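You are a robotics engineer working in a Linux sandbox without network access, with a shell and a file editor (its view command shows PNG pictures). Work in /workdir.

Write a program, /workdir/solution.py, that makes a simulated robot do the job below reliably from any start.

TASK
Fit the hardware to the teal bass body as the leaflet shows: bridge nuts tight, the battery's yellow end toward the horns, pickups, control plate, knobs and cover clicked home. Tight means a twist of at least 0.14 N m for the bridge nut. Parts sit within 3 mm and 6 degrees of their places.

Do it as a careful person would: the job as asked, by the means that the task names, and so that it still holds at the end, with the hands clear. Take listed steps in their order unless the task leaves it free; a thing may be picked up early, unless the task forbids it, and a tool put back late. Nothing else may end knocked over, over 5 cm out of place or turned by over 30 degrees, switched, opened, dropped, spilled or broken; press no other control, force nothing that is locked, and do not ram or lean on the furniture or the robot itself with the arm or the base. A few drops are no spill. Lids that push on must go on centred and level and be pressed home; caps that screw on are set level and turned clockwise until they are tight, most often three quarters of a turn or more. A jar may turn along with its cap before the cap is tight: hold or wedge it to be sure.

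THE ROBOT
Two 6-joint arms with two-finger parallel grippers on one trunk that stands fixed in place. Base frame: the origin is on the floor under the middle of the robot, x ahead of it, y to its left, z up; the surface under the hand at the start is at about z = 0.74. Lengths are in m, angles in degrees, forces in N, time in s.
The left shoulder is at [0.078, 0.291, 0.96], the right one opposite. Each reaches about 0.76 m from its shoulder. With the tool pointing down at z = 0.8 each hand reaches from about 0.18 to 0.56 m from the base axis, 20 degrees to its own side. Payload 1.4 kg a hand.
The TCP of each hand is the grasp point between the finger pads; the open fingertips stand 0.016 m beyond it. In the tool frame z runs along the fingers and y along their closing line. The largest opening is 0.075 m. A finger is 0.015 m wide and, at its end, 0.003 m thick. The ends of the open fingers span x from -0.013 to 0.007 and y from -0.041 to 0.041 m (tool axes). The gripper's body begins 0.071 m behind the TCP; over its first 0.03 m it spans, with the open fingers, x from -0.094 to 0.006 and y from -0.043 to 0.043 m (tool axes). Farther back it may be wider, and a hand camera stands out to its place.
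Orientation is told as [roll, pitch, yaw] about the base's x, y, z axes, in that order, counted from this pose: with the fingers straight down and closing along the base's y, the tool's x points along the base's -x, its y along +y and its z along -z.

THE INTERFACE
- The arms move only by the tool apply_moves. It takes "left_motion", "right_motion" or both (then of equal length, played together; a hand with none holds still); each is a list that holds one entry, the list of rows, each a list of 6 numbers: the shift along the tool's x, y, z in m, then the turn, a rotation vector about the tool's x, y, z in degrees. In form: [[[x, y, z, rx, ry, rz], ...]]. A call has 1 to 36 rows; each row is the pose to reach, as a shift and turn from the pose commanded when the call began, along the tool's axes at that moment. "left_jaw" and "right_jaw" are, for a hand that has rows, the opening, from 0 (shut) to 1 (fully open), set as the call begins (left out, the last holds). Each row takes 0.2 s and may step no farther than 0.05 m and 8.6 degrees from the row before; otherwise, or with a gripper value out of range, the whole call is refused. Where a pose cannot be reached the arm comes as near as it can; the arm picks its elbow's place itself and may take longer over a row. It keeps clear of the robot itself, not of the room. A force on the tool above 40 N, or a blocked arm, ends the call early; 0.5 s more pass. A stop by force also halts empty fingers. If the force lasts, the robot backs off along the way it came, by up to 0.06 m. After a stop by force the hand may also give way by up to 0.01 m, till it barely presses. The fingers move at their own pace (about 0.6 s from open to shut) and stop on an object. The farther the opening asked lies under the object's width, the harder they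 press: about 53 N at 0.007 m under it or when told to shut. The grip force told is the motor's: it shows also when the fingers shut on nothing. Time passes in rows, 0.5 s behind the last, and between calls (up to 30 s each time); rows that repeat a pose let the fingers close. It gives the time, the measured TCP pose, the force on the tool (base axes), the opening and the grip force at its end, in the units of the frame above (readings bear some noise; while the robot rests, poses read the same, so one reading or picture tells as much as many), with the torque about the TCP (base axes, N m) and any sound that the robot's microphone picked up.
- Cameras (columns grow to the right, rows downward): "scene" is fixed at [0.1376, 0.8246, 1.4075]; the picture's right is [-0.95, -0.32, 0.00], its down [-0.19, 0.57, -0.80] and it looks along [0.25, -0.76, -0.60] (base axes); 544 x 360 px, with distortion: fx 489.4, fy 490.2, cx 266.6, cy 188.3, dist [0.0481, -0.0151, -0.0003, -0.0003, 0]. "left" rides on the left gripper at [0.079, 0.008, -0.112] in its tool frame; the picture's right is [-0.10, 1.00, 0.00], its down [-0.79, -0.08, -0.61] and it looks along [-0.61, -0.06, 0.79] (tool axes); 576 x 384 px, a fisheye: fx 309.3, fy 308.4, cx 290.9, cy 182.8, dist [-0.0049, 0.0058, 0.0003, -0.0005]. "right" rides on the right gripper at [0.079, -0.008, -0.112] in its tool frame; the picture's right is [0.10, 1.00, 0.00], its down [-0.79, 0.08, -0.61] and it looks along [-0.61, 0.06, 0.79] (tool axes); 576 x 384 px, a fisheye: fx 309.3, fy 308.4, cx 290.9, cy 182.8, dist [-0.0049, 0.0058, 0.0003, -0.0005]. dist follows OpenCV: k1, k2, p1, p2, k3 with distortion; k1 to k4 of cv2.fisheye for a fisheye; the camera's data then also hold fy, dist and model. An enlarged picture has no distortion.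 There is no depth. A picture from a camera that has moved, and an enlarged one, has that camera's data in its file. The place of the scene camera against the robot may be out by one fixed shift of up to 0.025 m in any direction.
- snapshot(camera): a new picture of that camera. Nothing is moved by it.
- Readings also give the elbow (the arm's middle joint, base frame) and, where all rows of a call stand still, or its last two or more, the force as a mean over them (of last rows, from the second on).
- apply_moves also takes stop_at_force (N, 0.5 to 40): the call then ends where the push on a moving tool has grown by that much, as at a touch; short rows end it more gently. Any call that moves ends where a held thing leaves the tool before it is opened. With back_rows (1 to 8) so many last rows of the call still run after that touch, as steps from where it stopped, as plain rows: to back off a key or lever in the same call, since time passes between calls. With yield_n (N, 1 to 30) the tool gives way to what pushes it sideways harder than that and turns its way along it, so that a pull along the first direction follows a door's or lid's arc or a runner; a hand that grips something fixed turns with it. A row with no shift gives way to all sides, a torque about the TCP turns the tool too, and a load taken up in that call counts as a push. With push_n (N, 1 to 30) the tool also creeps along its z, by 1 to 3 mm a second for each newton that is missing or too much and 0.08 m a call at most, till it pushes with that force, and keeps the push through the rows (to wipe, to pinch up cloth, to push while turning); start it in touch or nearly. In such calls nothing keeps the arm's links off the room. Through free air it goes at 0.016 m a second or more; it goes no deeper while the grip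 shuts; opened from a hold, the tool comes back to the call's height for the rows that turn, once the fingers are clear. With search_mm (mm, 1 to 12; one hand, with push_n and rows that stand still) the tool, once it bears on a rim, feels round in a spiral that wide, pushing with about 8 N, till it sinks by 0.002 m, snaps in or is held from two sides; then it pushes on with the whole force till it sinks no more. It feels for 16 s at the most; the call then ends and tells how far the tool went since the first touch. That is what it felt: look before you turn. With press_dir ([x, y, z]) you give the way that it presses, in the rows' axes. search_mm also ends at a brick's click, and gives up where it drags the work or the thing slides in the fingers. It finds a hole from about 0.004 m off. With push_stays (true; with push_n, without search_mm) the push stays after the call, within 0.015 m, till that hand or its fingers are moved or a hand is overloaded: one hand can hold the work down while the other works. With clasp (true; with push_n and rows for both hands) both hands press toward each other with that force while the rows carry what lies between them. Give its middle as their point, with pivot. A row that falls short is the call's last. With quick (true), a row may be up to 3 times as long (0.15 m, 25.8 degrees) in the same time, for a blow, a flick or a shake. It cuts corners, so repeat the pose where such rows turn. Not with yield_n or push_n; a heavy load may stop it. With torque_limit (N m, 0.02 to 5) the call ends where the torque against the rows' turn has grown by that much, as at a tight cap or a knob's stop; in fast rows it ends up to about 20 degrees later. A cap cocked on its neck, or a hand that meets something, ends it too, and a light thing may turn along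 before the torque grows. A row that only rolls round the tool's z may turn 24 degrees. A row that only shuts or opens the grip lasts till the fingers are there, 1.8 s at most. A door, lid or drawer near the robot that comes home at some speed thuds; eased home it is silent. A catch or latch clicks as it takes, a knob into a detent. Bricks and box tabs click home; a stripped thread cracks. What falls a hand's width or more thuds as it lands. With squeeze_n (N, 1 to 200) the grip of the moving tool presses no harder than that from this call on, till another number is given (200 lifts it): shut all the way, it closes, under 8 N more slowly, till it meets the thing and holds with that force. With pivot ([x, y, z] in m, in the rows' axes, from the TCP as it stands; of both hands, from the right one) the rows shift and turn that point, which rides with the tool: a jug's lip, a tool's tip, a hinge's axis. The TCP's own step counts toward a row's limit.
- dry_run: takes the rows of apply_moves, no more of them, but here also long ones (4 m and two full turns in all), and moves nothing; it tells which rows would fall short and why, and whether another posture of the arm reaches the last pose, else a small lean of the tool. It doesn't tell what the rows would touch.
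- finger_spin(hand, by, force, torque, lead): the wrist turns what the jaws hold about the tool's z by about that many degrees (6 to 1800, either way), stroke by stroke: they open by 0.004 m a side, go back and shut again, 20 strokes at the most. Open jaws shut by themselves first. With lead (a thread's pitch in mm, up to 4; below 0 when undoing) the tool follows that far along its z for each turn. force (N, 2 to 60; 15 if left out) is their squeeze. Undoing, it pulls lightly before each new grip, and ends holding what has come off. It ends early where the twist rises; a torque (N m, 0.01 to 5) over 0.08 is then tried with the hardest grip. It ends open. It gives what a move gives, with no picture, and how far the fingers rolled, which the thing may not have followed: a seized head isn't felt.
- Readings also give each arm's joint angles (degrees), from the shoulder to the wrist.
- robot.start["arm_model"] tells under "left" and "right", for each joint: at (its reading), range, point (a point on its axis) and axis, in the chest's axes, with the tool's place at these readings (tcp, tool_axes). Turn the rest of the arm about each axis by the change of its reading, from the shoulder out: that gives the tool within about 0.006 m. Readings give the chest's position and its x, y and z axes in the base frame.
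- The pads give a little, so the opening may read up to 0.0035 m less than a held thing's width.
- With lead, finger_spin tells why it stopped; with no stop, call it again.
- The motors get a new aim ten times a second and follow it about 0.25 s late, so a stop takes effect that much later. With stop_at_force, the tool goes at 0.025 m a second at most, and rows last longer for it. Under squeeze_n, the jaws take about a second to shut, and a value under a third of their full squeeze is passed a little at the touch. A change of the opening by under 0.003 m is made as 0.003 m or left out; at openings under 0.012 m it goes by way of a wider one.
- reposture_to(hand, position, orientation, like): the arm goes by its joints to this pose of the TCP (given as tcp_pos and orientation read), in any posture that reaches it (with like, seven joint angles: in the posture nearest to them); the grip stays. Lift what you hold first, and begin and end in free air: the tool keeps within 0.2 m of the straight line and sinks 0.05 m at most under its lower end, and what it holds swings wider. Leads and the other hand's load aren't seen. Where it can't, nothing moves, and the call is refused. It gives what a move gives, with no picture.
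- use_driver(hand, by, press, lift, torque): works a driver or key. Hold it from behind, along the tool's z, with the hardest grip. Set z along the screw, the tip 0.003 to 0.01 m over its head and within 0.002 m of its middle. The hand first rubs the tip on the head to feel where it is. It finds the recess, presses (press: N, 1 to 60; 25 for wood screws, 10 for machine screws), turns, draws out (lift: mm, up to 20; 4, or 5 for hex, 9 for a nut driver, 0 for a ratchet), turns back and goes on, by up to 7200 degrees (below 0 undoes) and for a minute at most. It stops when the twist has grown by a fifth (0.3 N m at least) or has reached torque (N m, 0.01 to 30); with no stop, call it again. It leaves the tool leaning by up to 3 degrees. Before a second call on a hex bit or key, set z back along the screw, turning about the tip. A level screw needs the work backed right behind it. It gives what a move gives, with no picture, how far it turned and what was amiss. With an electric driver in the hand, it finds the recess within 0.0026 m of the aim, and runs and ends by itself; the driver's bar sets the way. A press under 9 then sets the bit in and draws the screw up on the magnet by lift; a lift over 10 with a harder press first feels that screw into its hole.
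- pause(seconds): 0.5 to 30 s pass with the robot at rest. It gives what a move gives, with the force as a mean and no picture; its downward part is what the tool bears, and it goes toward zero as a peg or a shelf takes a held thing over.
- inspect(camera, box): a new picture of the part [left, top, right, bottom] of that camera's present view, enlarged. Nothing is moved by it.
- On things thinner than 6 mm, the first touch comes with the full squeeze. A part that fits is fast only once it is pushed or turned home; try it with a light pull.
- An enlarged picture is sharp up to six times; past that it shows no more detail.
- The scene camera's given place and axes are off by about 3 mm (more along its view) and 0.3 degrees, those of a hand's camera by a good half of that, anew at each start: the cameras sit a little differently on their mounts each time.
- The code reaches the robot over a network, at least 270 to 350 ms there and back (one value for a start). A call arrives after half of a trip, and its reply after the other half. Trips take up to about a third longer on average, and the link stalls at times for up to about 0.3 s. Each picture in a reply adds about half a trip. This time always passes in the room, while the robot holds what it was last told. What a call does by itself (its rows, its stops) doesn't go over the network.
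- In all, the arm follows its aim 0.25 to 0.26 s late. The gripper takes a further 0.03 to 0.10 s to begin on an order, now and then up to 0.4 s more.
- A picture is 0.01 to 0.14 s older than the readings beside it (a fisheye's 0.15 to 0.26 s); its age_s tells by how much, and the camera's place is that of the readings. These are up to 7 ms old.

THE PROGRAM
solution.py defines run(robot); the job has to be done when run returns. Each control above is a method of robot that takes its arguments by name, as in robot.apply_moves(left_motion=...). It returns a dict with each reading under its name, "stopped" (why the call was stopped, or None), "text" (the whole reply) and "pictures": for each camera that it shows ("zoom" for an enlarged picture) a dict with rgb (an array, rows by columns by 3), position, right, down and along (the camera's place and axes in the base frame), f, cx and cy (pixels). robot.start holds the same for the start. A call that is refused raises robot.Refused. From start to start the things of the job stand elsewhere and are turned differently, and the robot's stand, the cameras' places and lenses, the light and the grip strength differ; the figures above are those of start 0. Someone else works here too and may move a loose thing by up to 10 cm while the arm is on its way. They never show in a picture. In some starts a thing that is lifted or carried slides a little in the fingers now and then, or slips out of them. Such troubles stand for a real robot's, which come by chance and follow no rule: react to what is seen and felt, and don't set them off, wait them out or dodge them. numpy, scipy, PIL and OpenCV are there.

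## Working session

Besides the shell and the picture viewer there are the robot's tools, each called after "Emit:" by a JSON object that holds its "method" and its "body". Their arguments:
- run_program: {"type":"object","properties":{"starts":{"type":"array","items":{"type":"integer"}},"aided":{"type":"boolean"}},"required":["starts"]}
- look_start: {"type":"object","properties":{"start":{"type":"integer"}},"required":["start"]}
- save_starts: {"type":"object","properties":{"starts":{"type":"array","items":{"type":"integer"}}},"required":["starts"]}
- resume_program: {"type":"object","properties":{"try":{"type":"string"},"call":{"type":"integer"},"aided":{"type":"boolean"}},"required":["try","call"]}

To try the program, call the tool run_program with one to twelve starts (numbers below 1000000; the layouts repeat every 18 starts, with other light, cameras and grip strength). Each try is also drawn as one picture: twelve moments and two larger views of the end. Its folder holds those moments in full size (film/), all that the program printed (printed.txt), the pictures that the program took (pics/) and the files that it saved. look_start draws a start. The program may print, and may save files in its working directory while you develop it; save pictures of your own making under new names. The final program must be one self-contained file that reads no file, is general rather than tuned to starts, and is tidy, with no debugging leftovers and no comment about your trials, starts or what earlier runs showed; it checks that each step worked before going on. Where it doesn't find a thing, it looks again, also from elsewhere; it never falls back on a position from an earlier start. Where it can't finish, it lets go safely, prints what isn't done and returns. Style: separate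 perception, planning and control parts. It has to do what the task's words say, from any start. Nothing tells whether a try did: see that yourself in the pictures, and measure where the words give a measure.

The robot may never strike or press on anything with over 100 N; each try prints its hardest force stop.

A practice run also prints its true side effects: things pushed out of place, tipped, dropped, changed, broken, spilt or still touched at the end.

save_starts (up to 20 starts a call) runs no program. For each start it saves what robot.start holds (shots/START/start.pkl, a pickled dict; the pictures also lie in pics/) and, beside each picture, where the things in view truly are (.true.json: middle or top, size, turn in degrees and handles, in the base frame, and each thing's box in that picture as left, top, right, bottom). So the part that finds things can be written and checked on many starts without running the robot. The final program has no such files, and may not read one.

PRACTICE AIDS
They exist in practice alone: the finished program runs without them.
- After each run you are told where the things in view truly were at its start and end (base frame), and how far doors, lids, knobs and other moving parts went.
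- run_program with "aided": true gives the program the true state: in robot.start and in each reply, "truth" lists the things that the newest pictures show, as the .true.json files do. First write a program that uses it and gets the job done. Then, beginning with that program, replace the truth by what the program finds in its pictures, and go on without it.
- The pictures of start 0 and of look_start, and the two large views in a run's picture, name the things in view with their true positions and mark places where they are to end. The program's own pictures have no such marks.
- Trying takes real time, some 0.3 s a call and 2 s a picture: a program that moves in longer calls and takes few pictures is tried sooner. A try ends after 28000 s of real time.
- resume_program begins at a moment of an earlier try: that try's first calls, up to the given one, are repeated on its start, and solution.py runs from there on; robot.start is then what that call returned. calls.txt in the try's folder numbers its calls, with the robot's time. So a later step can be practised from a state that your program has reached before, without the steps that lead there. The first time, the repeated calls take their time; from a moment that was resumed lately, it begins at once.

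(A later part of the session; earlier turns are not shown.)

```bash
cd /workdir; cat src/00_head.py src/10_geometry.py src/20_arm.py src/30_shapes.py src/40_models.py
```

```text
"""Fit the hardware to the teal bass body, in the order of the leaflet.

The file has these parts: geometry, models (arm, hand, body, hardware), perception, planning,
control and the job itself. Lengths are in m and angles in degrees unless a name says otherwise;
the drawings of the models are in mm.
"""
from contextlib import suppress
from copy import copy
from dataclasses import dataclass, field
from functools import cache, cached_property
from itertools import product

import cv2
import numpy as np
from scipy.interpolate import CubicSpline
from scipy.optimize import least_squares
from scipy.spatial import ConvexHull, cKDTree
from scipy.spatial.transform import Rotation

MM = 0.001
HANDS = ("left", "right")


class Trouble(Exception):
    """A step did not work out; the message says what was seen or felt."""


# ======================================================================================
# Geometry
# ======================================================================================

X, Y, Z = np.eye(3)


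def unit(v):
    v = np.asarray(v, float)
    return v / np.maximum(np.linalg.norm(v, axis=-1, keepdims=True), 1e-12)


def shift(x, y=None, z=None):
    """A translation, or a stack of them, as 4 x 4 matrices."""
    p = np.asarray(x, float) if y is None else np.stack(np.broadcast_arrays(x, y, z), -1)
    out = np.tile(np.eye(4), p.shape[:-1] + (1, 1))
    out[..., :3, 3] = p
    return out


def turn(axis, degrees=1.0):
    """A rotation by the vector axis * degrees, or a stack of them, as 4 x 4 matrices."""
    v = np.asarray(axis, float) * np.radians(np.asarray(degrees, float))[..., None]
    out = np.tile(np.eye(4), v.shape[:-1] + (1, 1))
    if v.size:
        matrices = Rotation.from_rotvec(v.reshape(-1, 3)).as_matrix()
        out[..., :3, :3] = matrices.reshape(v.shape[:-1] + (3, 3))
    return out


def frame(x, y, z, origin=(0, 0, 0)):
    out = shift(origin)
    out[:3, :3] = np.array([x, y, z], float).T
    return out


def inverse(pose):
    out = np.zeros_like(pose)
    out[..., :3, :3] = np.swapaxes(pose[..., :3, :3], -1, -2)
    out[..., :3, 3] = -(out[..., :3, :3] @ pose[..., :3, 3:])[..., 0]
    out[..., 3, 3] = 1
    return out


def apply(pose, points):
    """Carry points by one pose, or a list of points by each of a stack of poses."""
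    points = np.asarray(points, float)
    if pose.ndim == 2:
        return points @ pose[:3, :3].T + pose[:3, 3]
    return points @ np.swapaxes(pose[..., :3, :3], -1, -2) + pose[..., None, :3, 3]


def spin(pose):
    """The rotation of a pose alone."""
    out = pose.copy()
    out[..., :3, 3] = 0
    return out


def twist(pose):
    """A pose as six numbers: its shift and its rotation vector in degrees."""
    return np.r_[pose[:3, 3], Rotation.from_matrix(pose[:3, :3]).as_rotvec(degrees=True)]


def untwist(numbers):
    return shift(numbers[:3]) @ turn(numbers[3:])


def angle(a, b):
    return np.degrees(np.arccos(np.clip((unit(a) * unit(b)).sum(-1), -1, 1)))


def swing(a, b):
    """The shortest rotation that takes direction a to direction b."""
    axis = np.cross(a, b)
    if np.linalg.norm(axis) < 1e-9:
        axis = np.cross(a, X if abs(unit(a)[0]) < 0.9 else Y)
    return turn(unit(axis), angle(a, b))


def heading(v):
    return np.degrees(np.arctan2(v[..., 1], v[..., 0]))


def level(pose, height):
    """The level pose at that height which is nearest to this one."""
    return shift(*pose[:2, 3], height) @ turn(Z, heading(pose[:3, 0]))


def gap(a, b):
    """Distance and angle between two poses."""
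    return (np.linalg.norm(a[:3, 3] - b[:3, 3]), np.linalg.norm(twist(inverse(a) @ b)[3:]))


DOWN = np.diag([-1.0, 1.0, -1.0, 1.0])


# ======================================================================================
# Models: the arm
# ======================================================================================

class Kinematics:
    """One arm. It truly stands off its readings: in its foot, its joints and its hand."""

    LOW = np.array([-148.0, -88, 2, -88, 2, -118])
    HIGH = np.array([173.0, 118, 175, 88, 178, 118])
    HUB, UPPER, FORE, KINK, WRIST, PALM, CRANK = 0.02, 0.264, 0.245, 0.06, 0.074, 0.1663, 0.044
    # How large its errors may be (mm, degrees): the joints' offsets and sag, foot and hand.
    SPREAD = np.r_[[1.5] * 3, [3.0] * 3, [0.7] * 3, 10, 10, 4, 0.5, 0.5, [1.0] * 3, [0.25] * 3]

    def __init__(self, start, hand):
        self.side = 1 if hand == "left" else -1
        points = np.array(start["arm_model"][hand]["point"])
        self.base = np.array([points[0, 0], points[0, 1], points[1, 2]]) + start["chest position"]
        self.set_errors(np.zeros(len(self.SPREAD)))
        self.ideal = copy(self)

    def set_errors(self, errors):
        self.errors = errors
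        self.offset, self.sag, foot, lean, slip, skew = np.split(errors, [6, 9, 12, 14, 17])
        self.foot = shift(self.base + foot * MM) @ turn(np.r_[lean, 0])
        self.hand = shift(slip * MM) @ turn(skew)

    def links(self, q):
        """Frames of the elbow, the two wrist joints and the tool at these true angles."""
        q, s = np.moveaxis(np.asarray(q, float), -1, 0), self.side
        elbow = (self.foot @ turn(Z, -s * q[0]) @ shift(self.HUB, 0, 0) @ turn(Y, q[1])
                 @ shift(0, 0, self.UPPER) @ turn(Y, q[2]))
        wrist = elbow @ shift(-self.KINK, 0, self.FORE) @ turn(Y, q[3])
        palm = wrist @ shift(0, 0, self.WRIST) @ turn(X, -s * (q[4] - 90))
        tool = palm @ turn(Z, -s * q[5]) @ shift(self.CRANK, 0, self.PALM) @ self.hand
        return elbow, wrist, palm, tool

    def forward(self, q):
        return self.links(q)[-1]

    def solve(self, tool):
        """True angles for these tool poses; not a number where they are out of reach."""
        tool = inverse(self.foot) @ tool @ inverse(self.hand)
        x, z = tool[..., :3, 0], tool[..., :3, 2]
        pivot = tool[..., :3, 3] - self.CRANK * x - self.PALM * z
        azimuth = np.arctan2(pivot[..., 1], pivot[..., 0])
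        out = np.stack([np.cos(azimuth), np.sin(azimuth), 0 * azimuth], -1)
        across = np.cross(Z, out)
        pitch = np.arctan2((z * out).sum(-1), z[..., 2]) % (2 * np.pi)
        a = (pivot * out).sum(-1) - self.HUB - self.WRIST * np.sin(pitch)
        b = pivot[..., 2] - self.WRIST * np.cos(pitch)
        fore = np.hypot(self.FORE, self.KINK)
        cosine = (a * a + b * b - self.UPPER ** 2 - fore ** 2) / (2 * self.UPPER * fore)
        bend = np.arccos(np.where(np.abs(cosine) < 1, cosine, np.nan))
        shoulder = np.arctan2(a, b) - np.arctan2(fore * np.sin(bend),
                                                 self.UPPER + fore * np.cos(bend))
        elbow = bend + np.arctan2(self.KINK, self.FORE)
        yaw = np.arcsin(np.clip((z * across).sum(-1), -1, 1))
        zero = out * np.cos(pitch)[..., None] - Z * np.sin(pitch)[..., None]
        roll = np.arctan2((x * np.cross(z, zero)).sum(-1), (x * zero).sum(-1))
        s = self.side
        return np.degrees(np.stack([-s * azimuth, shoulder, elbow, pitch - shoulder - elbow,
                                    np.pi / 2 + s * yaw, -s * roll], -1))

    def error(self, q):
        """True angles less their readings."""
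        q = np.radians(np.asarray(q, float))
        wrist = 0.12 * np.sin(q[..., 1:4].sum(-1))
        elbow = wrist + 0.48 * np.sin(q[..., 1] + q[..., 2] - np.arctan2(self.KINK, self.FORE))
        shoulder = elbow + 0.85 * np.sin(q[..., 1])
        out = np.zeros(q.shape) + self.offset
        out[..., 1:4] += self.sag * np.stack([shoulder, elbow, wrist], -1)
        return out

    def reading(self, q):
        """What the joints read at these true angles."""
        return q - self.error(q - self.error(q))

    def slack(self, q):
        """Degrees left to the nearest joint limit or to a stretched elbow."""
        read = q - self.error(q)
        room = np.minimum(read - self.LOW, self.HIGH - read).min(-1)
        return np.nan_to_num(np.minimum(room, 0.5 * (read[..., 2] - 24)), nan=-90)


# ======================================================================================
# Models: shapes made of convex solids, with the edges that a camera can see of them
# ======================================================================================

# How the colour changes from a material to what usually lies beside it (red, green, blue).
CONTRAST = {"black": (1, 1, 1), "brass": (-1, -0.4, 1.4), "yellow": (-1, -0.4, 1.4),
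            "blue": (1, 0.5, -1.2), "cream": (-1, -1, -0.5), "teal": (1, -0.5, -0.3),
            "spot": (-1, -1, -1), "grey": (1, 0.3, -0.7),
            "chrome": (0, 0, 0), "steel": (0, 0, 0), "any": (0, 0, 0)}


def rounded(length, width, radius=0.0, x=0.0, y=0.0):
    """Corners of a rectangle, counterclockwise, with rounded corners."""
    arc = np.radians(np.linspace(0, 90, 5 if radius else 1))
    points = [np.c_[x + sx * (length / 2 - radius) + radius * np.cos(arc + k * np.pi / 2),
                    y + sy * (width / 2 - radius) + radius * np.sin(arc + k * np.pi / 2)]
              for k, (sx, sy) in enumerate([(1, 1), (-1, 1), (-1, -1), (1, -1)])]
    return np.vstack(points)


def circle(diameter, x=0.0, y=0.0, sides=24):
    t = np.arange(sides) * 2 * np.pi / sides
    radius = diameter / (1 + np.cos(np.pi / sides))
    return np.c_[x + radius * np.cos(t), y + radius * np.sin(t)]


def layers(outline, *heights):
    return np.vstack([np.c_[outline, np.full(len(outline), z)] for z in heights])


def brick(length, width, low, high, radius=0.0, x=0.0, y=0.0):
    """Core of a box whose edges are all rounded by that radius."""
    outline = rounded(length - 2 * radius, width - 2 * radius, 0, x, y)
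    return layers(outline, low + radius, high - radius)


class Solid:
    """The convex hull of some points (mm), grown by a radius."""

    def __init__(self, points, material="any", radius=0.0):
        hull = ConvexHull(np.asarray(points, float) * MM)
        self.material, self.radius = material, radius * MM
        self.corners = hull.points[hull.vertices]
        self.facets = hull.points[hull.simplices]
        self.normals = hull.equations[:, :3]
        self.planes = np.unique(hull.equations.round(7), axis=0) - [0, 0, 0, self.radius]
        self.creases = []
        for i, others in enumerate(hull.neighbors):
            for k, j in enumerate(others):
                if j > i and angle(self.normals[i], self.normals[j]) > 1:
                    a, b = hull.points[np.delete(hull.simplices[i], k)]
                    self.creases.append((a, b, self.normals[i], self.normals[j]))

    def depth(self, points):
        """How far the points lie inside (below zero: about how far outside)."""
        return -(points @ self.planes[:, :3].T + self.planes[:, 3]).max(-1)

    def hides(self, eye, points, margin=0.0):
        rate = (points - eye) @ self.planes[:, :3].T
        start = self.planes[:, :3] @ eye + self.planes[:, 3] - margin
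        when = -start / np.where(np.abs(rate) < 1e-12, 1e-12, rate)
        enter = np.where(rate < 0, when, 0).max(-1)
        return enter < np.where(rate < 0, 1, np.minimum(when, 1)).min(-1)


@dataclass
class Mark:
    """A line drawn on a face (mm), counterclockwise round its material, seen from outside."""
    points: np.ndarray
    material: str = "any"
    weight: float = 1.0
    normal: tuple = (0, 0, 1)
    closed: bool = True
    fillet: float = 0.0


@dataclass
class Edges:
    points: np.ndarray
    along: np.ndarray
    outward: np.ndarray
    weight: np.ndarray
    contrast: np.ndarray

    def __getitem__(self, keep):
        return Edges(*(column[keep] for column in vars(self).values()))


class Shape:
    """Solids and marks, sampled along their edges and over their faces."""

    def __init__(self, solids, marks=(), step=2.0, creases=0.5):
        self.solids, self.marks, self.step = list(solids), list(marks), step * MM
        rows = []
        for owner, solid in enumerate(self.solids):
            for a, b, first, second in solid.creases:
                sharp = creases if angle(first, second) > 50 else 0.0
                rows += self._sample(a, b, first, second, solid.radius, 1.0, sharp, owner,
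                                     solid.material)
        for mark in marks:
            points, normal = mark.points * MM, np.array(mark.normal, float)
            count = len(points) - (not mark.closed)
            for a, b in zip(points[:count], np.roll(points, -1, 0)):
                rows += self._sample(a, b, normal, unit(np.cross(b - a, normal)),
                                     mark.fillet * MM, mark.weight, 0.0, -1, mark.material)
        columns = [np.array(column) for column in zip(*rows)]
        point, _, first, second, radius, _, _, owners, _ = columns
        materials = np.array([solid.material for solid in self.solids] + [""])[owners]
        keep = np.ones(len(rows), bool)
        for owner, solid in enumerate(self.solids):
            one, other = (solid.depth(point + a * (radius[:, None] + 0.2 * MM) - b * 0.2 * MM) > 0
                          for a, b in ((first, second), (second, first)))
            buried = np.where(materials == solid.material, one | other, one & other)
            keep &= ~buried | np.isin(owners, (owner, -1))
        (self.point, self.along, self.first, self.second, self.radius, self.weight, self.sharp,
         self.owner, self.contrast) = (column[keep] for column in columns)
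        if self.solids:
            self._sample_faces()

    def _sample(self, a, b, first, second, radius, weight, sharp, owner, material):
        length = np.linalg.norm(b - a)
        count = max(1, round(length / self.step))
        share = weight * length / count / self.step
        return [(a + (b - a) * (k + 0.5) / count, unit(b - a), first, second, radius, share,
                 sharp, owner, unit(CONTRAST[material])) for k in range(count)]

    def _sample_faces(self, count=240):
        facets = np.vstack([solid.facets for solid in self.solids])
        normals = np.vstack([solid.normals for solid in self.solids])
        owners = np.concatenate([[k] * len(s.facets) for k, s in enumerate(self.solids)])
        area = np.linalg.norm(np.cross(facets[:, 1] - facets[:, 0], facets[:, 2] - facets[:, 0]),
                              axis=1)
        pick = np.searchsorted(np.cumsum(area) / area.sum(), (np.arange(count) + 0.5) / count)
        mix = np.random.default_rng(0).dirichlet([1.5] * 3, count)
        radius = np.array([solid.radius for solid in self.solids])[owners[pick], None]
        points = (facets[pick] * mix[..., None]).sum(1) + radius * normals[pick]
        free = np.max([s.depth(points + 0.2 * MM * normals[pick]) for s in self.solids], 0) < 0
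        self.skin, self.skin_normal = points[free], normals[pick][free]
        self.skin_owner = owners[pick][free]
        self.hull = np.vstack([solid.corners + solid.radius * 0.85 * np.sign(
            solid.corners - solid.corners.mean(0)) for solid in self.solids])
        self.reach = np.linalg.norm(self.hull, axis=1).max()

    def depth(self, points):
        return np.max([solid.depth(points) for solid in self.solids], 0)

    def hides(self, eye, points, margin=0.0):
        hidden = np.zeros(len(points), bool)
        for solid in self.solids:
            hidden |= solid.hides(eye, points, margin)
        return hidden

    def _unhidden(self, eye, points, owner):
        seen = np.ones(len(points), bool)
        for k, solid in enumerate(self.solids):
            others = owner != k
            if others.any():
                seen[others] &= ~solid.hides(eye, points[others], -0.15 * MM)
        return seen

    def edges(self, eye):
        """The outlines, creases and marks that show from this point of the shape's frame."""
        sight = unit(eye - self.point)
        a, b = (self.first * sight).sum(1), (self.second * sight).sum(1)
        mark = self.owner < 0
        rim = np.where(mark, (self.radius > 0) & (a > 0.1) & (b < 0.05), a * b < 0)
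        flat = mark & (self.radius == 0) & (a > 0.15)
        crease = ~mark & (a > 0.12) & (b > 0.12) & (self.sharp > 0)
        keep = np.flatnonzero(rim | flat | crease)
        middle = unit(self.first[keep] + self.second[keep])
        side = unit(np.cross(self.along[keep], sight[keep]))
        side *= np.sign((side * middle).sum(1, keepdims=True))
        crease, flat = crease[keep], flat[keep]
        outward = np.where(crease[:, None], middle, side)
        points = self.point[keep] + self.radius[keep, None] * outward
        edges = Edges(points, self.along[keep],
                      np.where(flat[:, None], self.second[keep], outward),
                      self.weight[keep] * np.where(crease, self.sharp[keep], 1.0),
                      self.contrast[keep] * ~crease[:, None])
        return edges[self._unhidden(eye, points, self.owner[keep])]

    def faces(self, eye):
        """Points of the faces that show from there, and the solid that each lies on."""
        facing = (unit(eye - self.skin) * self.skin_normal).sum(1) > 0.2
        points, owner = self.skin[facing], self.skin_owner[facing]
        seen = self._unhidden(eye, points, owner)
        return points[seen], owner[seen]


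# ======================================================================================
# Models: the hand, the bass body and its hardware
# ======================================================================================

TIP = 0.016
OPEN = 0.075

# Sections of a finger (mm): tool z, far and near edge along x, inner and outer face along y.
FINGER_SECTIONS = [(15, -6.9, 7.2, 0.1, 2.35), (-10.6, -25.2, 7.2, 0.1, 6.8),
                   (-27, -41.2, 7.2, 1.5, 13.5), (-43, -70.4, 2.3, 3.1, 23.9),
                   (-62, -95, 7, 3.1, 26)]


def finger_shape(side, sections):
    return Shape([Solid([(x, side * y, z) for z, far, near, inner, outer in pair
                         for x in (far, near) for y in (inner, outer)], "black")
                  for pair in zip(sections, sections[1:])], step=1.5, creases=0)


FINGERS = {side: finger_shape(side, FINGER_SECTIONS) for side in (1, -1)}
FINGER_ENDS = {side: finger_shape(side, FINGER_SECTIONS[:3]) for side in (1, -1)}
RAILS = Shape([Solid(brick(104, 90, -100, -61, x=-44), "black")], step=50)


def hand_solids(opening):
    """What a hand's own camera sees of it, in the tool's frame."""
    return [(FINGERS[s], shift(0, s * opening / 2, 0)) for s in (1, -1)] + [(RAILS, np.eye(4))]


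def spline(points, parts=4):
    points, count = np.array(points, float), len(points)
    run = np.r_[0, np.cumsum(np.linalg.norm(np.diff(points, axis=0), axis=1) ** 0.5)]
    at = np.interp(np.linspace(0, count - 1, parts * (count - 1) + 1), np.arange(count), run)
    return CubicSpline(run, points)(at)


# The body's frame has its origin in the top face and x toward the horns.
BODY_HEIGHT, BODY_FILLET = 0.040, 4.7
BODY_OUTLINE = spline([
    (152.4, 27.7), (146.1, 34.6), (136.7, 42.6), (136.3, 59.2), (149.7, 71.5), (170.5, 80.3),
    (190.5, 87.9), (194.1, 95), (184.1, 103.6), (159.9, 107.3), (125.2, 105.9), (90.5, 99),
    (55.1, 93.9), (19.9, 99.4), (-15.3, 111.2), (-50.3, 123.6), (-89.9, 127), (-124.6, 120.1),
    (-157.6, 97.5), (-181.6, 63.4), (-194, 19.5), (-197.4, -25), (-192.8, -64.2),
    (-175.4, -96.6), (-147.6, -120.7), (-99.8, -132.8), (-60.6, -129.8), (-20.7, -117.9),
    (19.2, -102.9), (54.9, -96.2), (90.3, -101), (119.9, -103.3), (146.9, -99.1),
    (157.3, -90.4), (150.2, -79.8), (135.6, -68.5), (123.7, -54.6), (128.3, -39.4),
    (141.5, -31.9), (152.4, -30.7)])
NECK_POCKET = np.array([(150, 27.9), (87.5, 27.9), (84.5, 24.9), (84.5, -24.9), (87.5, -27.9),
                        (150, -27.9)])
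CAVITIES = [rounded(37.2, 91.2, 3.4, -55.5), rounded(21.2, 91.2, 3.4, 24.5),
            rounded(109.2, 23.2, 4.3, -85.5, -100)]
STUDS, STUD_HEIGHT = [(-135.5, -54), (-135.5, 54)], 20.5
BOX, BOX_HEIGHT = (-75.5, 95), 8

BODY = Shape(
    [Solid(layers(circle(4.8, *stud, 12), 0, STUD_HEIGHT), "chrome") for stud in STUDS]
    + [Solid(brick(56.1, 24.7, 0, BOX_HEIGHT, 0, *BOX), "black")],
    [Mark(layers(cavity, 0), "black") for cavity in CAVITIES]
    + [Mark(layers(BODY_OUTLINE, -BODY_FILLET), "teal", 0.5, closed=False, fillet=BODY_FILLET),
       Mark(layers(NECK_POCKET, 0), weight=0.5, closed=False),
       Mark(layers(rounded(50.5, 19.1, 0, *BOX), BOX_HEIGHT), "black")], step=2.5)
BODY_BLOCK = Shape([Solid(layers(BODY_OUTLINE[::4] * 1.03, -40, 0))], step=50)


# The mat's frame has its origin in the top face, 159 mm behind the front edge, and x toward
# the leaflet. The platform is the robot's own, in the base frame.
TABLE_TOP, MAT_TOP = 0.74, 0.752
BODY_TOP = MAT_TOP + BODY_HEIGHT
MAT = Shape([Solid(brick(525, 779, -12, 0, x=103.5))], step=6, creases=1)
LEAFLET = Shape([Solid([(x, y, z) for x, z in ((171.4, 0), (325.5, 272.5), (360, 0))
                        for y in (-211, 211)])], step=6, creases=1)
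MAT_LINES = Shape(LEAFLET.solids, [Mark(layers(rounded(517, 771, 0, 103.5), 0), "grey")], 6, 1)
SURROUNDINGS = Shape([Solid(brick(700, 500, -12, 70, x=100, y=side * 820)) for side in (1, -1)]
                     + [Solid(brick(500, 2000, -12, 270, x=630))], step=200)
PLATFORM = Shape([Solid(brick(300, 900, 820, 880))]
                 + [Solid(layers(circle(100, 60, y, 12), 880, 1000)) for y in (-300, 300)], step=200)
```

```bash
cd /workdir; cat src/44_parts.py src/50_views.py
```

```text
@dataclass(eq=False)
class Kind:
    """One sort of hardware. Its frame stands at the middle of its underside when it is fitted.

    seats: its places in the body's frame (x, y, z in mm).
    entry: how far above its seat it begins to enter (mm).
    let_go: how far above its seat it is far enough in to be let go (mm).
    grips: the ways to hold it, each a closing line, a width and points between the pads (mm).
    faces: its directions that can point up when it lies at rest.
    twins: the turns that leave it looking the same.
    aliases: the turns about its middle that only the marks on its top tell apart.
    clicks: whether it has to be pressed until it clicks.
    host: the part on which it sits, if that is not the body.
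    """
    name: str
    shape: Shape
    seats: list
    entry: float
    let_go: float
    grips: list
    faces: list
    twins: np.ndarray
    round: bool = False
    aliases: np.ndarray = field(default_factory=lambda: turns(1))
    clicks: bool = False
    host: "Kind" = None

    @cached_property
    def size(self):
        return np.linalg.norm(np.ptp(self.shape.hull, axis=0))

    @cached_property
    def middle(self):
        return (self.shape.hull.min(0) + self.shape.hull.max(0)) / 2

    def turn_between(self, poses, pose):
        """By how many degrees poses differ from another one, as far as that can be told."""
        if self.round:
            return angle(poses[..., :3, 2], pose[:3, 2])
        trace = np.einsum("...ij,tij->...t", poses[..., :3, :3], (pose @ self.twins)[:, :3, :3])
        return np.degrees(np.arccos(np.clip((trace.max(-1) - 1) / 2, -1, 1)))

    def seat(self, number, height=0.0):
        return shift(np.array(self.seats[number], float) * MM + height * Z)


def turns(count):
    return turn(Z, np.arange(count) * 360 / count)


def spots(diameter, xs, ys, height, material, weight):
    return [Mark(layers(circle(diameter, x, y, 12), height), material, weight)
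            for x in xs for y in ys]


def underside(diameter, material):
    return Mark(layers(circle(diameter, sides=12)[::-1], 0), material, normal=(0, 0, -1))


def pickup(name, length, material, poles, x):
    core = layers(rounded(length - 2.6, 87.5, 2.3), 1.3, 30.8)
    shape = Shape([Solid(core, material, 1.3)],
                  spots(6, poles, STRINGS, 32.4, "spot" if material == "black" else "any", 0.7),
                  creases=0.3 if material == "black" else 0.2)
    grips = [(X, length, [(0, y, z) for y, z in ((0, 16), (0, 25), (22, 16), (22, 24))]),
             (Z, 32, [(0, y, 16) for y in (0, 22)])]
    return Kind(name, shape, [(x, 0, -20)], 20, 6, grips, [Z, -Z, X, Y], turns(2),
                aliases=turn(Y, [0, 180]), clicks=True)


STRINGS = (-28.5, -9.5, 9.5, 28.5)
SHAFTS = (-40, 0, 40)

WIDE_PICKUP = pickup("wide pickup", 36, "black", (-8, 8), -55.5)
SLIM_PICKUP = pickup("slim pickup", 20, "cream", (0,), 24.5)
BRIDGE = Kind(
    "bridge",
    Shape([Solid(layers(rounded(26, 130, 3.2), 0, 11), "chrome"),
           Solid(layers(rounded(35, 80, 3.2, -17.5), 0, 11), "chrome")],
          spots(7, (0,), (-54, 54), 11, "black", 2) + spots(5.8, (-26,), STRINGS, 11, "black", 2)
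          + [Mark(layers(rounded(17, 15.5, 0, 0, y), 11), weight=0.5) for y in STRINGS]),
    [(-135.5, 0, 0)], STUD_HEIGHT, 3, [(X, 48, [(-11, 0, 6.5), (-11, 0, 8)])], [Z], turns(1))
NUT = Kind(
    "bridge nut",
    Shape([Solid(layers(circle(23.7), 4.2, 13.8), "black"),
           Solid(layers(circle(13.8), 0, 4.2), "black")],
          spots(6.6, (0,), (0,), 14, "any", 1.5) + [underside(d, "any") for d in (8.3, 13.4)],
          step=1, creases=1),
    [(x, y, 11) for x, y in STUDS], STUD_HEIGHT - 11, 0,
    [(Y, 23.7, [(0, 0, 9), (0, 0, 6)]), (Z, 13.8, [(0, 0, 6.9)])], [Z, -Z, X], turns(24), round=True)
SADDLE = Kind(
    "saddle",
    Shape([Solid(brick(16, 14.6, 0, 19.2, 1.2), "brass", 1.2),
           Solid(brick(15.6, 2.4, 18, 20), "brass")],
          [Mark(layers(rounded(15.6, 2.4), 20))], step=1, creases=0.15),
    [(-135.5, y, 4) for y in STRINGS], 7, 3,
    [(X, 16, [(0, 0, 10), (0, 0, 14)]), (Y, 14.6, [(0, 0, 10)]), (Z, 20, [(0, 0, 10)])],
    [Z, -Z, X, Y], turns(2), aliases=turn(Y, [0, 0, 180, 180]) @ turn(Z, [0, 90, 0, 90]),
    host=BRIDGE)
PLATE = Kind(
    "control plate",
    Shape([Solid(layers(rounded(122, 29.8, 7.7), 19.6, 22.2), "chrome"),
           Solid(layers(rounded(108, 22, 4.5), 0, 19.6), "steel")]
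          + [Solid(layers(circle(10.5, x, 0, 12), 22.2, 24.3), "chrome") for x in SHAFTS]
          + [Solid(layers(circle(5.8, x, 0, 12), 24.3, 36.1), "brass") for x in SHAFTS]),
    [(-85.5, -100, -19.6)], 19.6, 8,
    [(Y, 29.8, [(0, 0, 21)]), (X, 45.8, [(20, 0, 30)]), (Z, 22.2, [(20, 0, 11.1)])],
    [Z, unit([0, 19.6, 3.9])], turns(2), clicks=True)
KNOB = Kind(
    "knob",
    Shape([Solid(layers(circle(19.1), 0, 12.3), "black"),
           Solid(np.vstack([layers(circle(19.05), 12.3, 15.4), layers(circle(15.8), 17.1),
                            layers(circle(11), 18.5), layers(circle(4), 19)]), "chrome")],
          [underside(7.4, "any")], step=1),
    [(-85.5 + x, -100, 5) for x in SHAFTS], 11.5, 6,
    [(Y, 19, [(0, 0, 8)]), (Z, 19, [(0, 0, 9.5)])], [Z, -Z, X], turns(24), round=True,
    clicks=True, host=PLATE)
BATTERY = Kind(
    "battery",
    Shape([Solid(brick(33.5, 17, 0, 26, 0.7, -7.25), "blue", 0.7),
           Solid(brick(11.8, 17, 0, 26, 0.7, 15.4), "yellow", 0.7)]
          + [Solid([(x, y, z + dz) for y, dz in circle(7, sides=12) for x in (21.3, 24)], "chrome")
             for z in (6.75, 19.25)], step=1.5),
    [(*BOX, -20)], 28, 18,
    [(Y, 17, [(-1, 0, z) for z in (5, 13, 21)]), (X, 48, [(0, 0, 19.25), (0, 0, 6.75)]), (Z, 26, [(-1, 0, 13)])],
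    [Z, Y, X], np.array([np.eye(4), shift(0, 0, 0.026) @ turn(X, 180)]))
COVER = Kind(
    "battery cover",
    Shape([Solid(brick(63, 31.5, 0, 8), "black"), Solid(brick(63.2, 31.7, 8, 12.1, 1.1), "black", 1.1)],
          [Mark(layers(rounded(57.3, 25.9)[::-1], 0), normal=(0, 0, -1))], step=1.5),
    [(*BOX, 0)], 8, 4,
    [(line, width, [(0, 0, z) for z in (3, 6, 9)]) for line, width in ((Y, 31.5), (X, 63))],
    [Z, -Z, Y], turns(2), clicks=True)

LEAFLET_ORDER = (WIDE_PICKUP, SLIM_PICKUP, BRIDGE, NUT, SADDLE, PLATE, KNOB, BATTERY, COVER)


@dataclass(eq=False)
class Part:
    """One piece of hardware, its pose in the base frame and how well pictures bore that out."""
    kind: Kind
    pose: np.ndarray
    support: float = 1.0
    studied: bool = False

    @property
    def centre(self):
        return apply(self.pose, self.kind.middle)

    @property
    def hull(self):
        return apply(self.pose, self.kind.shape.hull)


# ======================================================================================
# Perception: pictures, and fitting shapes to their edges
# ======================================================================================

class View:
    """A picture with its lens, the camera's place and the things known to block its sight."""

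    def __init__(self, picture):
        self.rgb = np.asarray(picture["rgb"])
        self.size = np.array(self.rgb.shape[1::-1])
        u, _, v = np.linalg.svd(np.array([picture[k] for k in ("right", "down", "along")], float))
        self.pose = frame(*(u @ v), picture["position"])
        self.focal = np.array([picture["f"], picture.get("fy", picture["f"])], float)
        self.centre = np.array([picture["cx"], picture["cy"]], float)
        self.lens, self.dist = picture.get("model"), np.array(picture.get("dist", []), float)
        self.hand = self.read = self.local = None
        self.blockers = []
        self.white = np.ones(3)
        self.cache = {}

    @property
    def eye(self):
        return self.pose[:3, 3]

    def _pixels(self, local):
        x, y, z, k = local[..., 0], local[..., 1], local[..., 2], self.dist
        if self.lens == "fisheye":
            r = np.hypot(x, y) + 1e-12
            t = np.arctan2(r, z)
            gain = t * np.polyval(np.r_[k[::-1], 1], t * t) / r
            return np.stack([x * gain, y * gain], -1) * self.focal + self.centre
        x, y = x / np.maximum(z, 1e-4), y / np.maximum(z, 1e-4)
        if self.lens:
            r = np.minimum(x * x + y * y, 1.5)
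            gain = 1 + r * (k[0] + r * (k[1] + r * k[4]))
            x, y = (x * gain + 2 * k[2] * x * y + k[3] * (r + 2 * x * x),
                    y * gain + 2 * k[3] * x * y + k[2] * (r + 2 * y * y))
        return np.stack([x, y], -1) * self.focal + self.centre

    def project(self, points):
        return self._pixels((np.asarray(points, float) - self.eye) @ self.pose[:3, :3])

    def rays(self, pixels):
        """Directions (base axes) in which these pixels look."""
        flat = (np.asarray(pixels, float) - self.centre) / self.focal
        guess = flat.copy()
        for _ in range(5):
            r = np.linalg.norm(guess, axis=-1, keepdims=True) + 1e-12
            local = np.concatenate([guess * np.sin(r) / r, np.cos(r)] if self.lens == "fisheye"
                                   else [guess, np.ones_like(r)], -1)
            guess += flat - (self._pixels(local) - self.centre) / self.focal
        return unit(local) @ self.pose[:3, :3].T

    def ground(self, pixels, height):
        """Where these pixels lie on the level at that height."""
        rays = self.rays(pixels)
        return self.eye + rays * (height - self.eye[2]) / np.minimum(rays[..., 2:], -0.05)

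    def scale(self, point):
        """Pixels per metre at that point."""
        local = apply(inverse(self.pose), point)
        depth = np.linalg.norm(local) if self.lens == "fisheye" else max(local[2], 0.02)
        return self.focal[0] / depth

    def shows(self, points, border=3, blockers=()):
        pixels = self.project(points)
        seen = ((pixels > border) & (pixels < self.size - 1 - border)).all(-1)
        mine = [(shape, self.pose @ pose, 1.5 * MM) for shape, pose in self.blockers]
        for shape, pose, margin in mine + list(blockers):
            if seen.any():
                back = inverse(pose)
                seen[seen] = ~shape.hides(apply(back, self.eye), apply(back, points[seen]), margin)
        return seen

    def clear(self):
        """The pixels that the camera's own hand does not cover."""
        if "clear" not in self.cache:
            columns, rows = (np.arange(1.5, n, 4) for n in self.size)
            far = self.eye + self.rays(np.stack(np.meshgrid(columns, rows), -1).reshape(-1, 2))
            mask = self.shows(far, 0).reshape(len(rows), -1).astype(np.uint8)
            mask = cv2.erode(mask, np.ones((3, 3), np.uint8))
            self.cache["clear"] = cv2.resize(mask, tuple(self.size.tolist())) > 0
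        return self.cache["clear"]

    def balance(self, white):
        self.white, self.cache = white, {}

    def smooth(self, octave):
        """The picture in balanced colours, blurred for steps of 2 ** octave pixels."""
        if octave not in self.cache:
            image = self.rgb.astype(np.float32) * (self.white.mean() / self.white).astype("f")
            self.cache[octave] = cv2.GaussianBlur(image, (0, 0), 0.55 * 2 ** octave)
        return self.cache[octave]


def sample(image, pixels):
    flat = np.asarray(pixels, np.float32).reshape(-1, 2)
    count = len(flat)
    flat = np.vstack([flat, np.zeros((256 - count % 256, 2), np.float32)]).reshape(-1, 256, 2)
    values = cv2.remap(image, flat, None, cv2.INTER_LINEAR, borderMode=cv2.BORDER_REPLICATE)
    return values.reshape((-1,) + image.shape[2:])[:count].reshape(
        np.shape(pixels)[:-1] + image.shape[2:])


@dataclass
class Match:
    """Edges of a picture found across the edges of a shape: three for each sample."""
    pixels: np.ndarray
    normal: np.ndarray
    slope: np.ndarray
    offset: np.ndarray
    strength: np.ndarray
    weight: np.ndarray
    grain: float


def match_edges(view, shape, pose, span, pivot, blockers=()):
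    """Search the picture within span (m) of each edge; slope is in pixels per m and radian."""
    edges = shape.edges(apply(inverse(pose), view.eye))
    points = apply(pose, edges.points)
    keep = view.shows(points, 3, blockers)
    if keep.sum() < 4:
        return None
    edges, points = edges[keep], points[keep]
    pixels = view.project(points)
    lens = np.stack([view.project(points + 1e-4 * axis) - pixels for axis in (X, Y, Z)], -1) / 1e-4
    scale = np.median(np.linalg.norm(lens, axis=(1, 2))) / np.sqrt(2)
    along = np.einsum("nij,nj->ni", lens, edges.along @ pose[:3, :3].T)
    length = np.linalg.norm(along, axis=1)
    along = unit(along)
    normal = along[:, ::-1] * [1, -1]
    outward = np.einsum("nij,nj->ni", lens, edges.outward @ pose[:3, :3].T)
    normal *= np.where((normal * outward).sum(1, keepdims=True) < 0, -1, 1)
    push = np.einsum("ni,nij->nj", normal, lens)
    slope = np.c_[push, np.cross(points - pivot, push)]

    reach = max(3.0, span * scale)
    octave = int(np.clip(np.log2(reach / 7), 0, 3))
    stride = 2 ** octave
    count = int(np.ceil(reach / stride))
    steps = np.arange(-count - 2, count + 3) * stride
    sideways = np.array([-1, 0, 1]) * np.clip(shape.step * scale / 3, 1, 4)
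    profile = sample(view.smooth(octave), pixels[:, None, None] + steps[:, None, None]
                     * normal[:, None, None] + sideways[:, None] * along[:, None, None]).mean(2)
    change = (profile[:, 2:] - profile[:, :-2]) / 2
    size = np.linalg.norm(change, axis=2) / np.sqrt(3)
    before, here, after = size[:, :-2], size[:, 1:-1], size[:, 2:]
    floor = 1.0 + 0.022 * profile[:, 2:-2].mean(2)
    strength = here ** 2 / (here ** 2 + floor ** 2) * (0.8 + 0.2 * here / (here + 8 * floor))
    strength *= (here >= before) & (here > after)
    strength *= np.where(np.einsum("nsc,nc->ns", change[:, 1:-1], edges.contrast) < 0, 0.15, 1)
    fine = 0.5 * (before - after) / np.minimum(before - 2 * here + after, -1e-6)
    offset = steps[2:-2] + stride * np.clip(fine, -0.5, 0.5)
    best = np.argsort(-strength * np.exp(-0.5 * (offset / reach) ** 2), 1)[:, :3]
    weight = edges.weight * np.minimum(length / scale, 1)
    return Match(pixels, normal, slope, np.take_along_axis(offset, best, 1),
                 np.take_along_axis(strength, best, 1), weight,
                 max(0.6 * stride, 0.12 * MM * scale))


@dataclass
class Fit:
    """A fitted pose, the share of its edges that the pictures bear out, and how sure it is."""
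    pose: np.ndarray
    support: float = 0.0
    length: float = 0.0
    information: np.ndarray = field(default_factory=lambda: np.zeros((6, 6)))


def doubt(position, rotation, axes=np.eye(4)):
    """Information matrix of a pose known to so many mm and degrees along these axes."""
    sigma = np.r_[np.broadcast_to(position, 3) * MM, np.radians(np.broadcast_to(rotation, 3))]
    both = np.kron(np.eye(2), axes[:3, :3])
    return both @ np.diag(sigma ** -2.0) @ both.T


def fit_shape(shape, guess, views, prior, spans, pivot=None, blockers=(), start=None):
    """Move a shape until its edges lie on those of the pictures, searching so many mm."""
    pivot = guess[:3, 3] if pivot is None else pivot

    def placed(move):
        return shift(pivot + move[:3]) @ turn(np.degrees(move[3:])) @ shift(-pivot) @ guess

    move = np.zeros(6)
    if start is not None:
        change = start @ inverse(guess)
        move = np.r_[apply(change, pivot) - pivot, np.radians(twist(change)[3:])]
    result = Fit(placed(move))
    for span in spans:
        matches = [match_edges(view, shape, placed(move), span * MM, pivot + move[:3], blockers)
                   for view in views]
        matches = [match for match in matches if match]
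        if not matches:
            return Fit(placed(move))
        slope, offset, strength, weight = (np.concatenate([getattr(m, k) for m in matches])
                                           for k in ("slope", "offset", "strength", "weight"))
        grain = np.concatenate([np.full(len(m.weight), m.grain) for m in matches])
        wide = span * MM * np.linalg.norm(slope[:, :3], axis=1)
        step = np.zeros(6)
        for share in (0.6, 0.4, 0.25, 0.15, 0.1):
            sigma = np.maximum(share * wide, 1.3 * grain)[:, None]
            miss = offset - (slope @ step)[:, None]
            odds = strength * np.exp(-0.5 * (miss / sigma) ** 2)
            belief = odds / (odds.sum(1, keepdims=True) + 0.25)
            trust = weight / (1.5 * np.maximum(grain, 0.5 * sigma[:, 0])) ** 2
            information = (slope * (trust * belief.sum(1))[:, None]).T @ slope
            pull = slope.T @ (trust * (belief * miss).sum(1)) - prior @ (move + step)
            step += np.linalg.solve(information + prior, pull)
        move += step
        miss = (offset - (slope @ step)[:, None]) / (2 * grain[:, None])
        borne = (strength * np.exp(-0.5 * miss ** 2)).max(1)
        result = Fit(placed(move), borne @ weight / weight.sum(), weight.sum() * shape.step,
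                     information)
    return result
```

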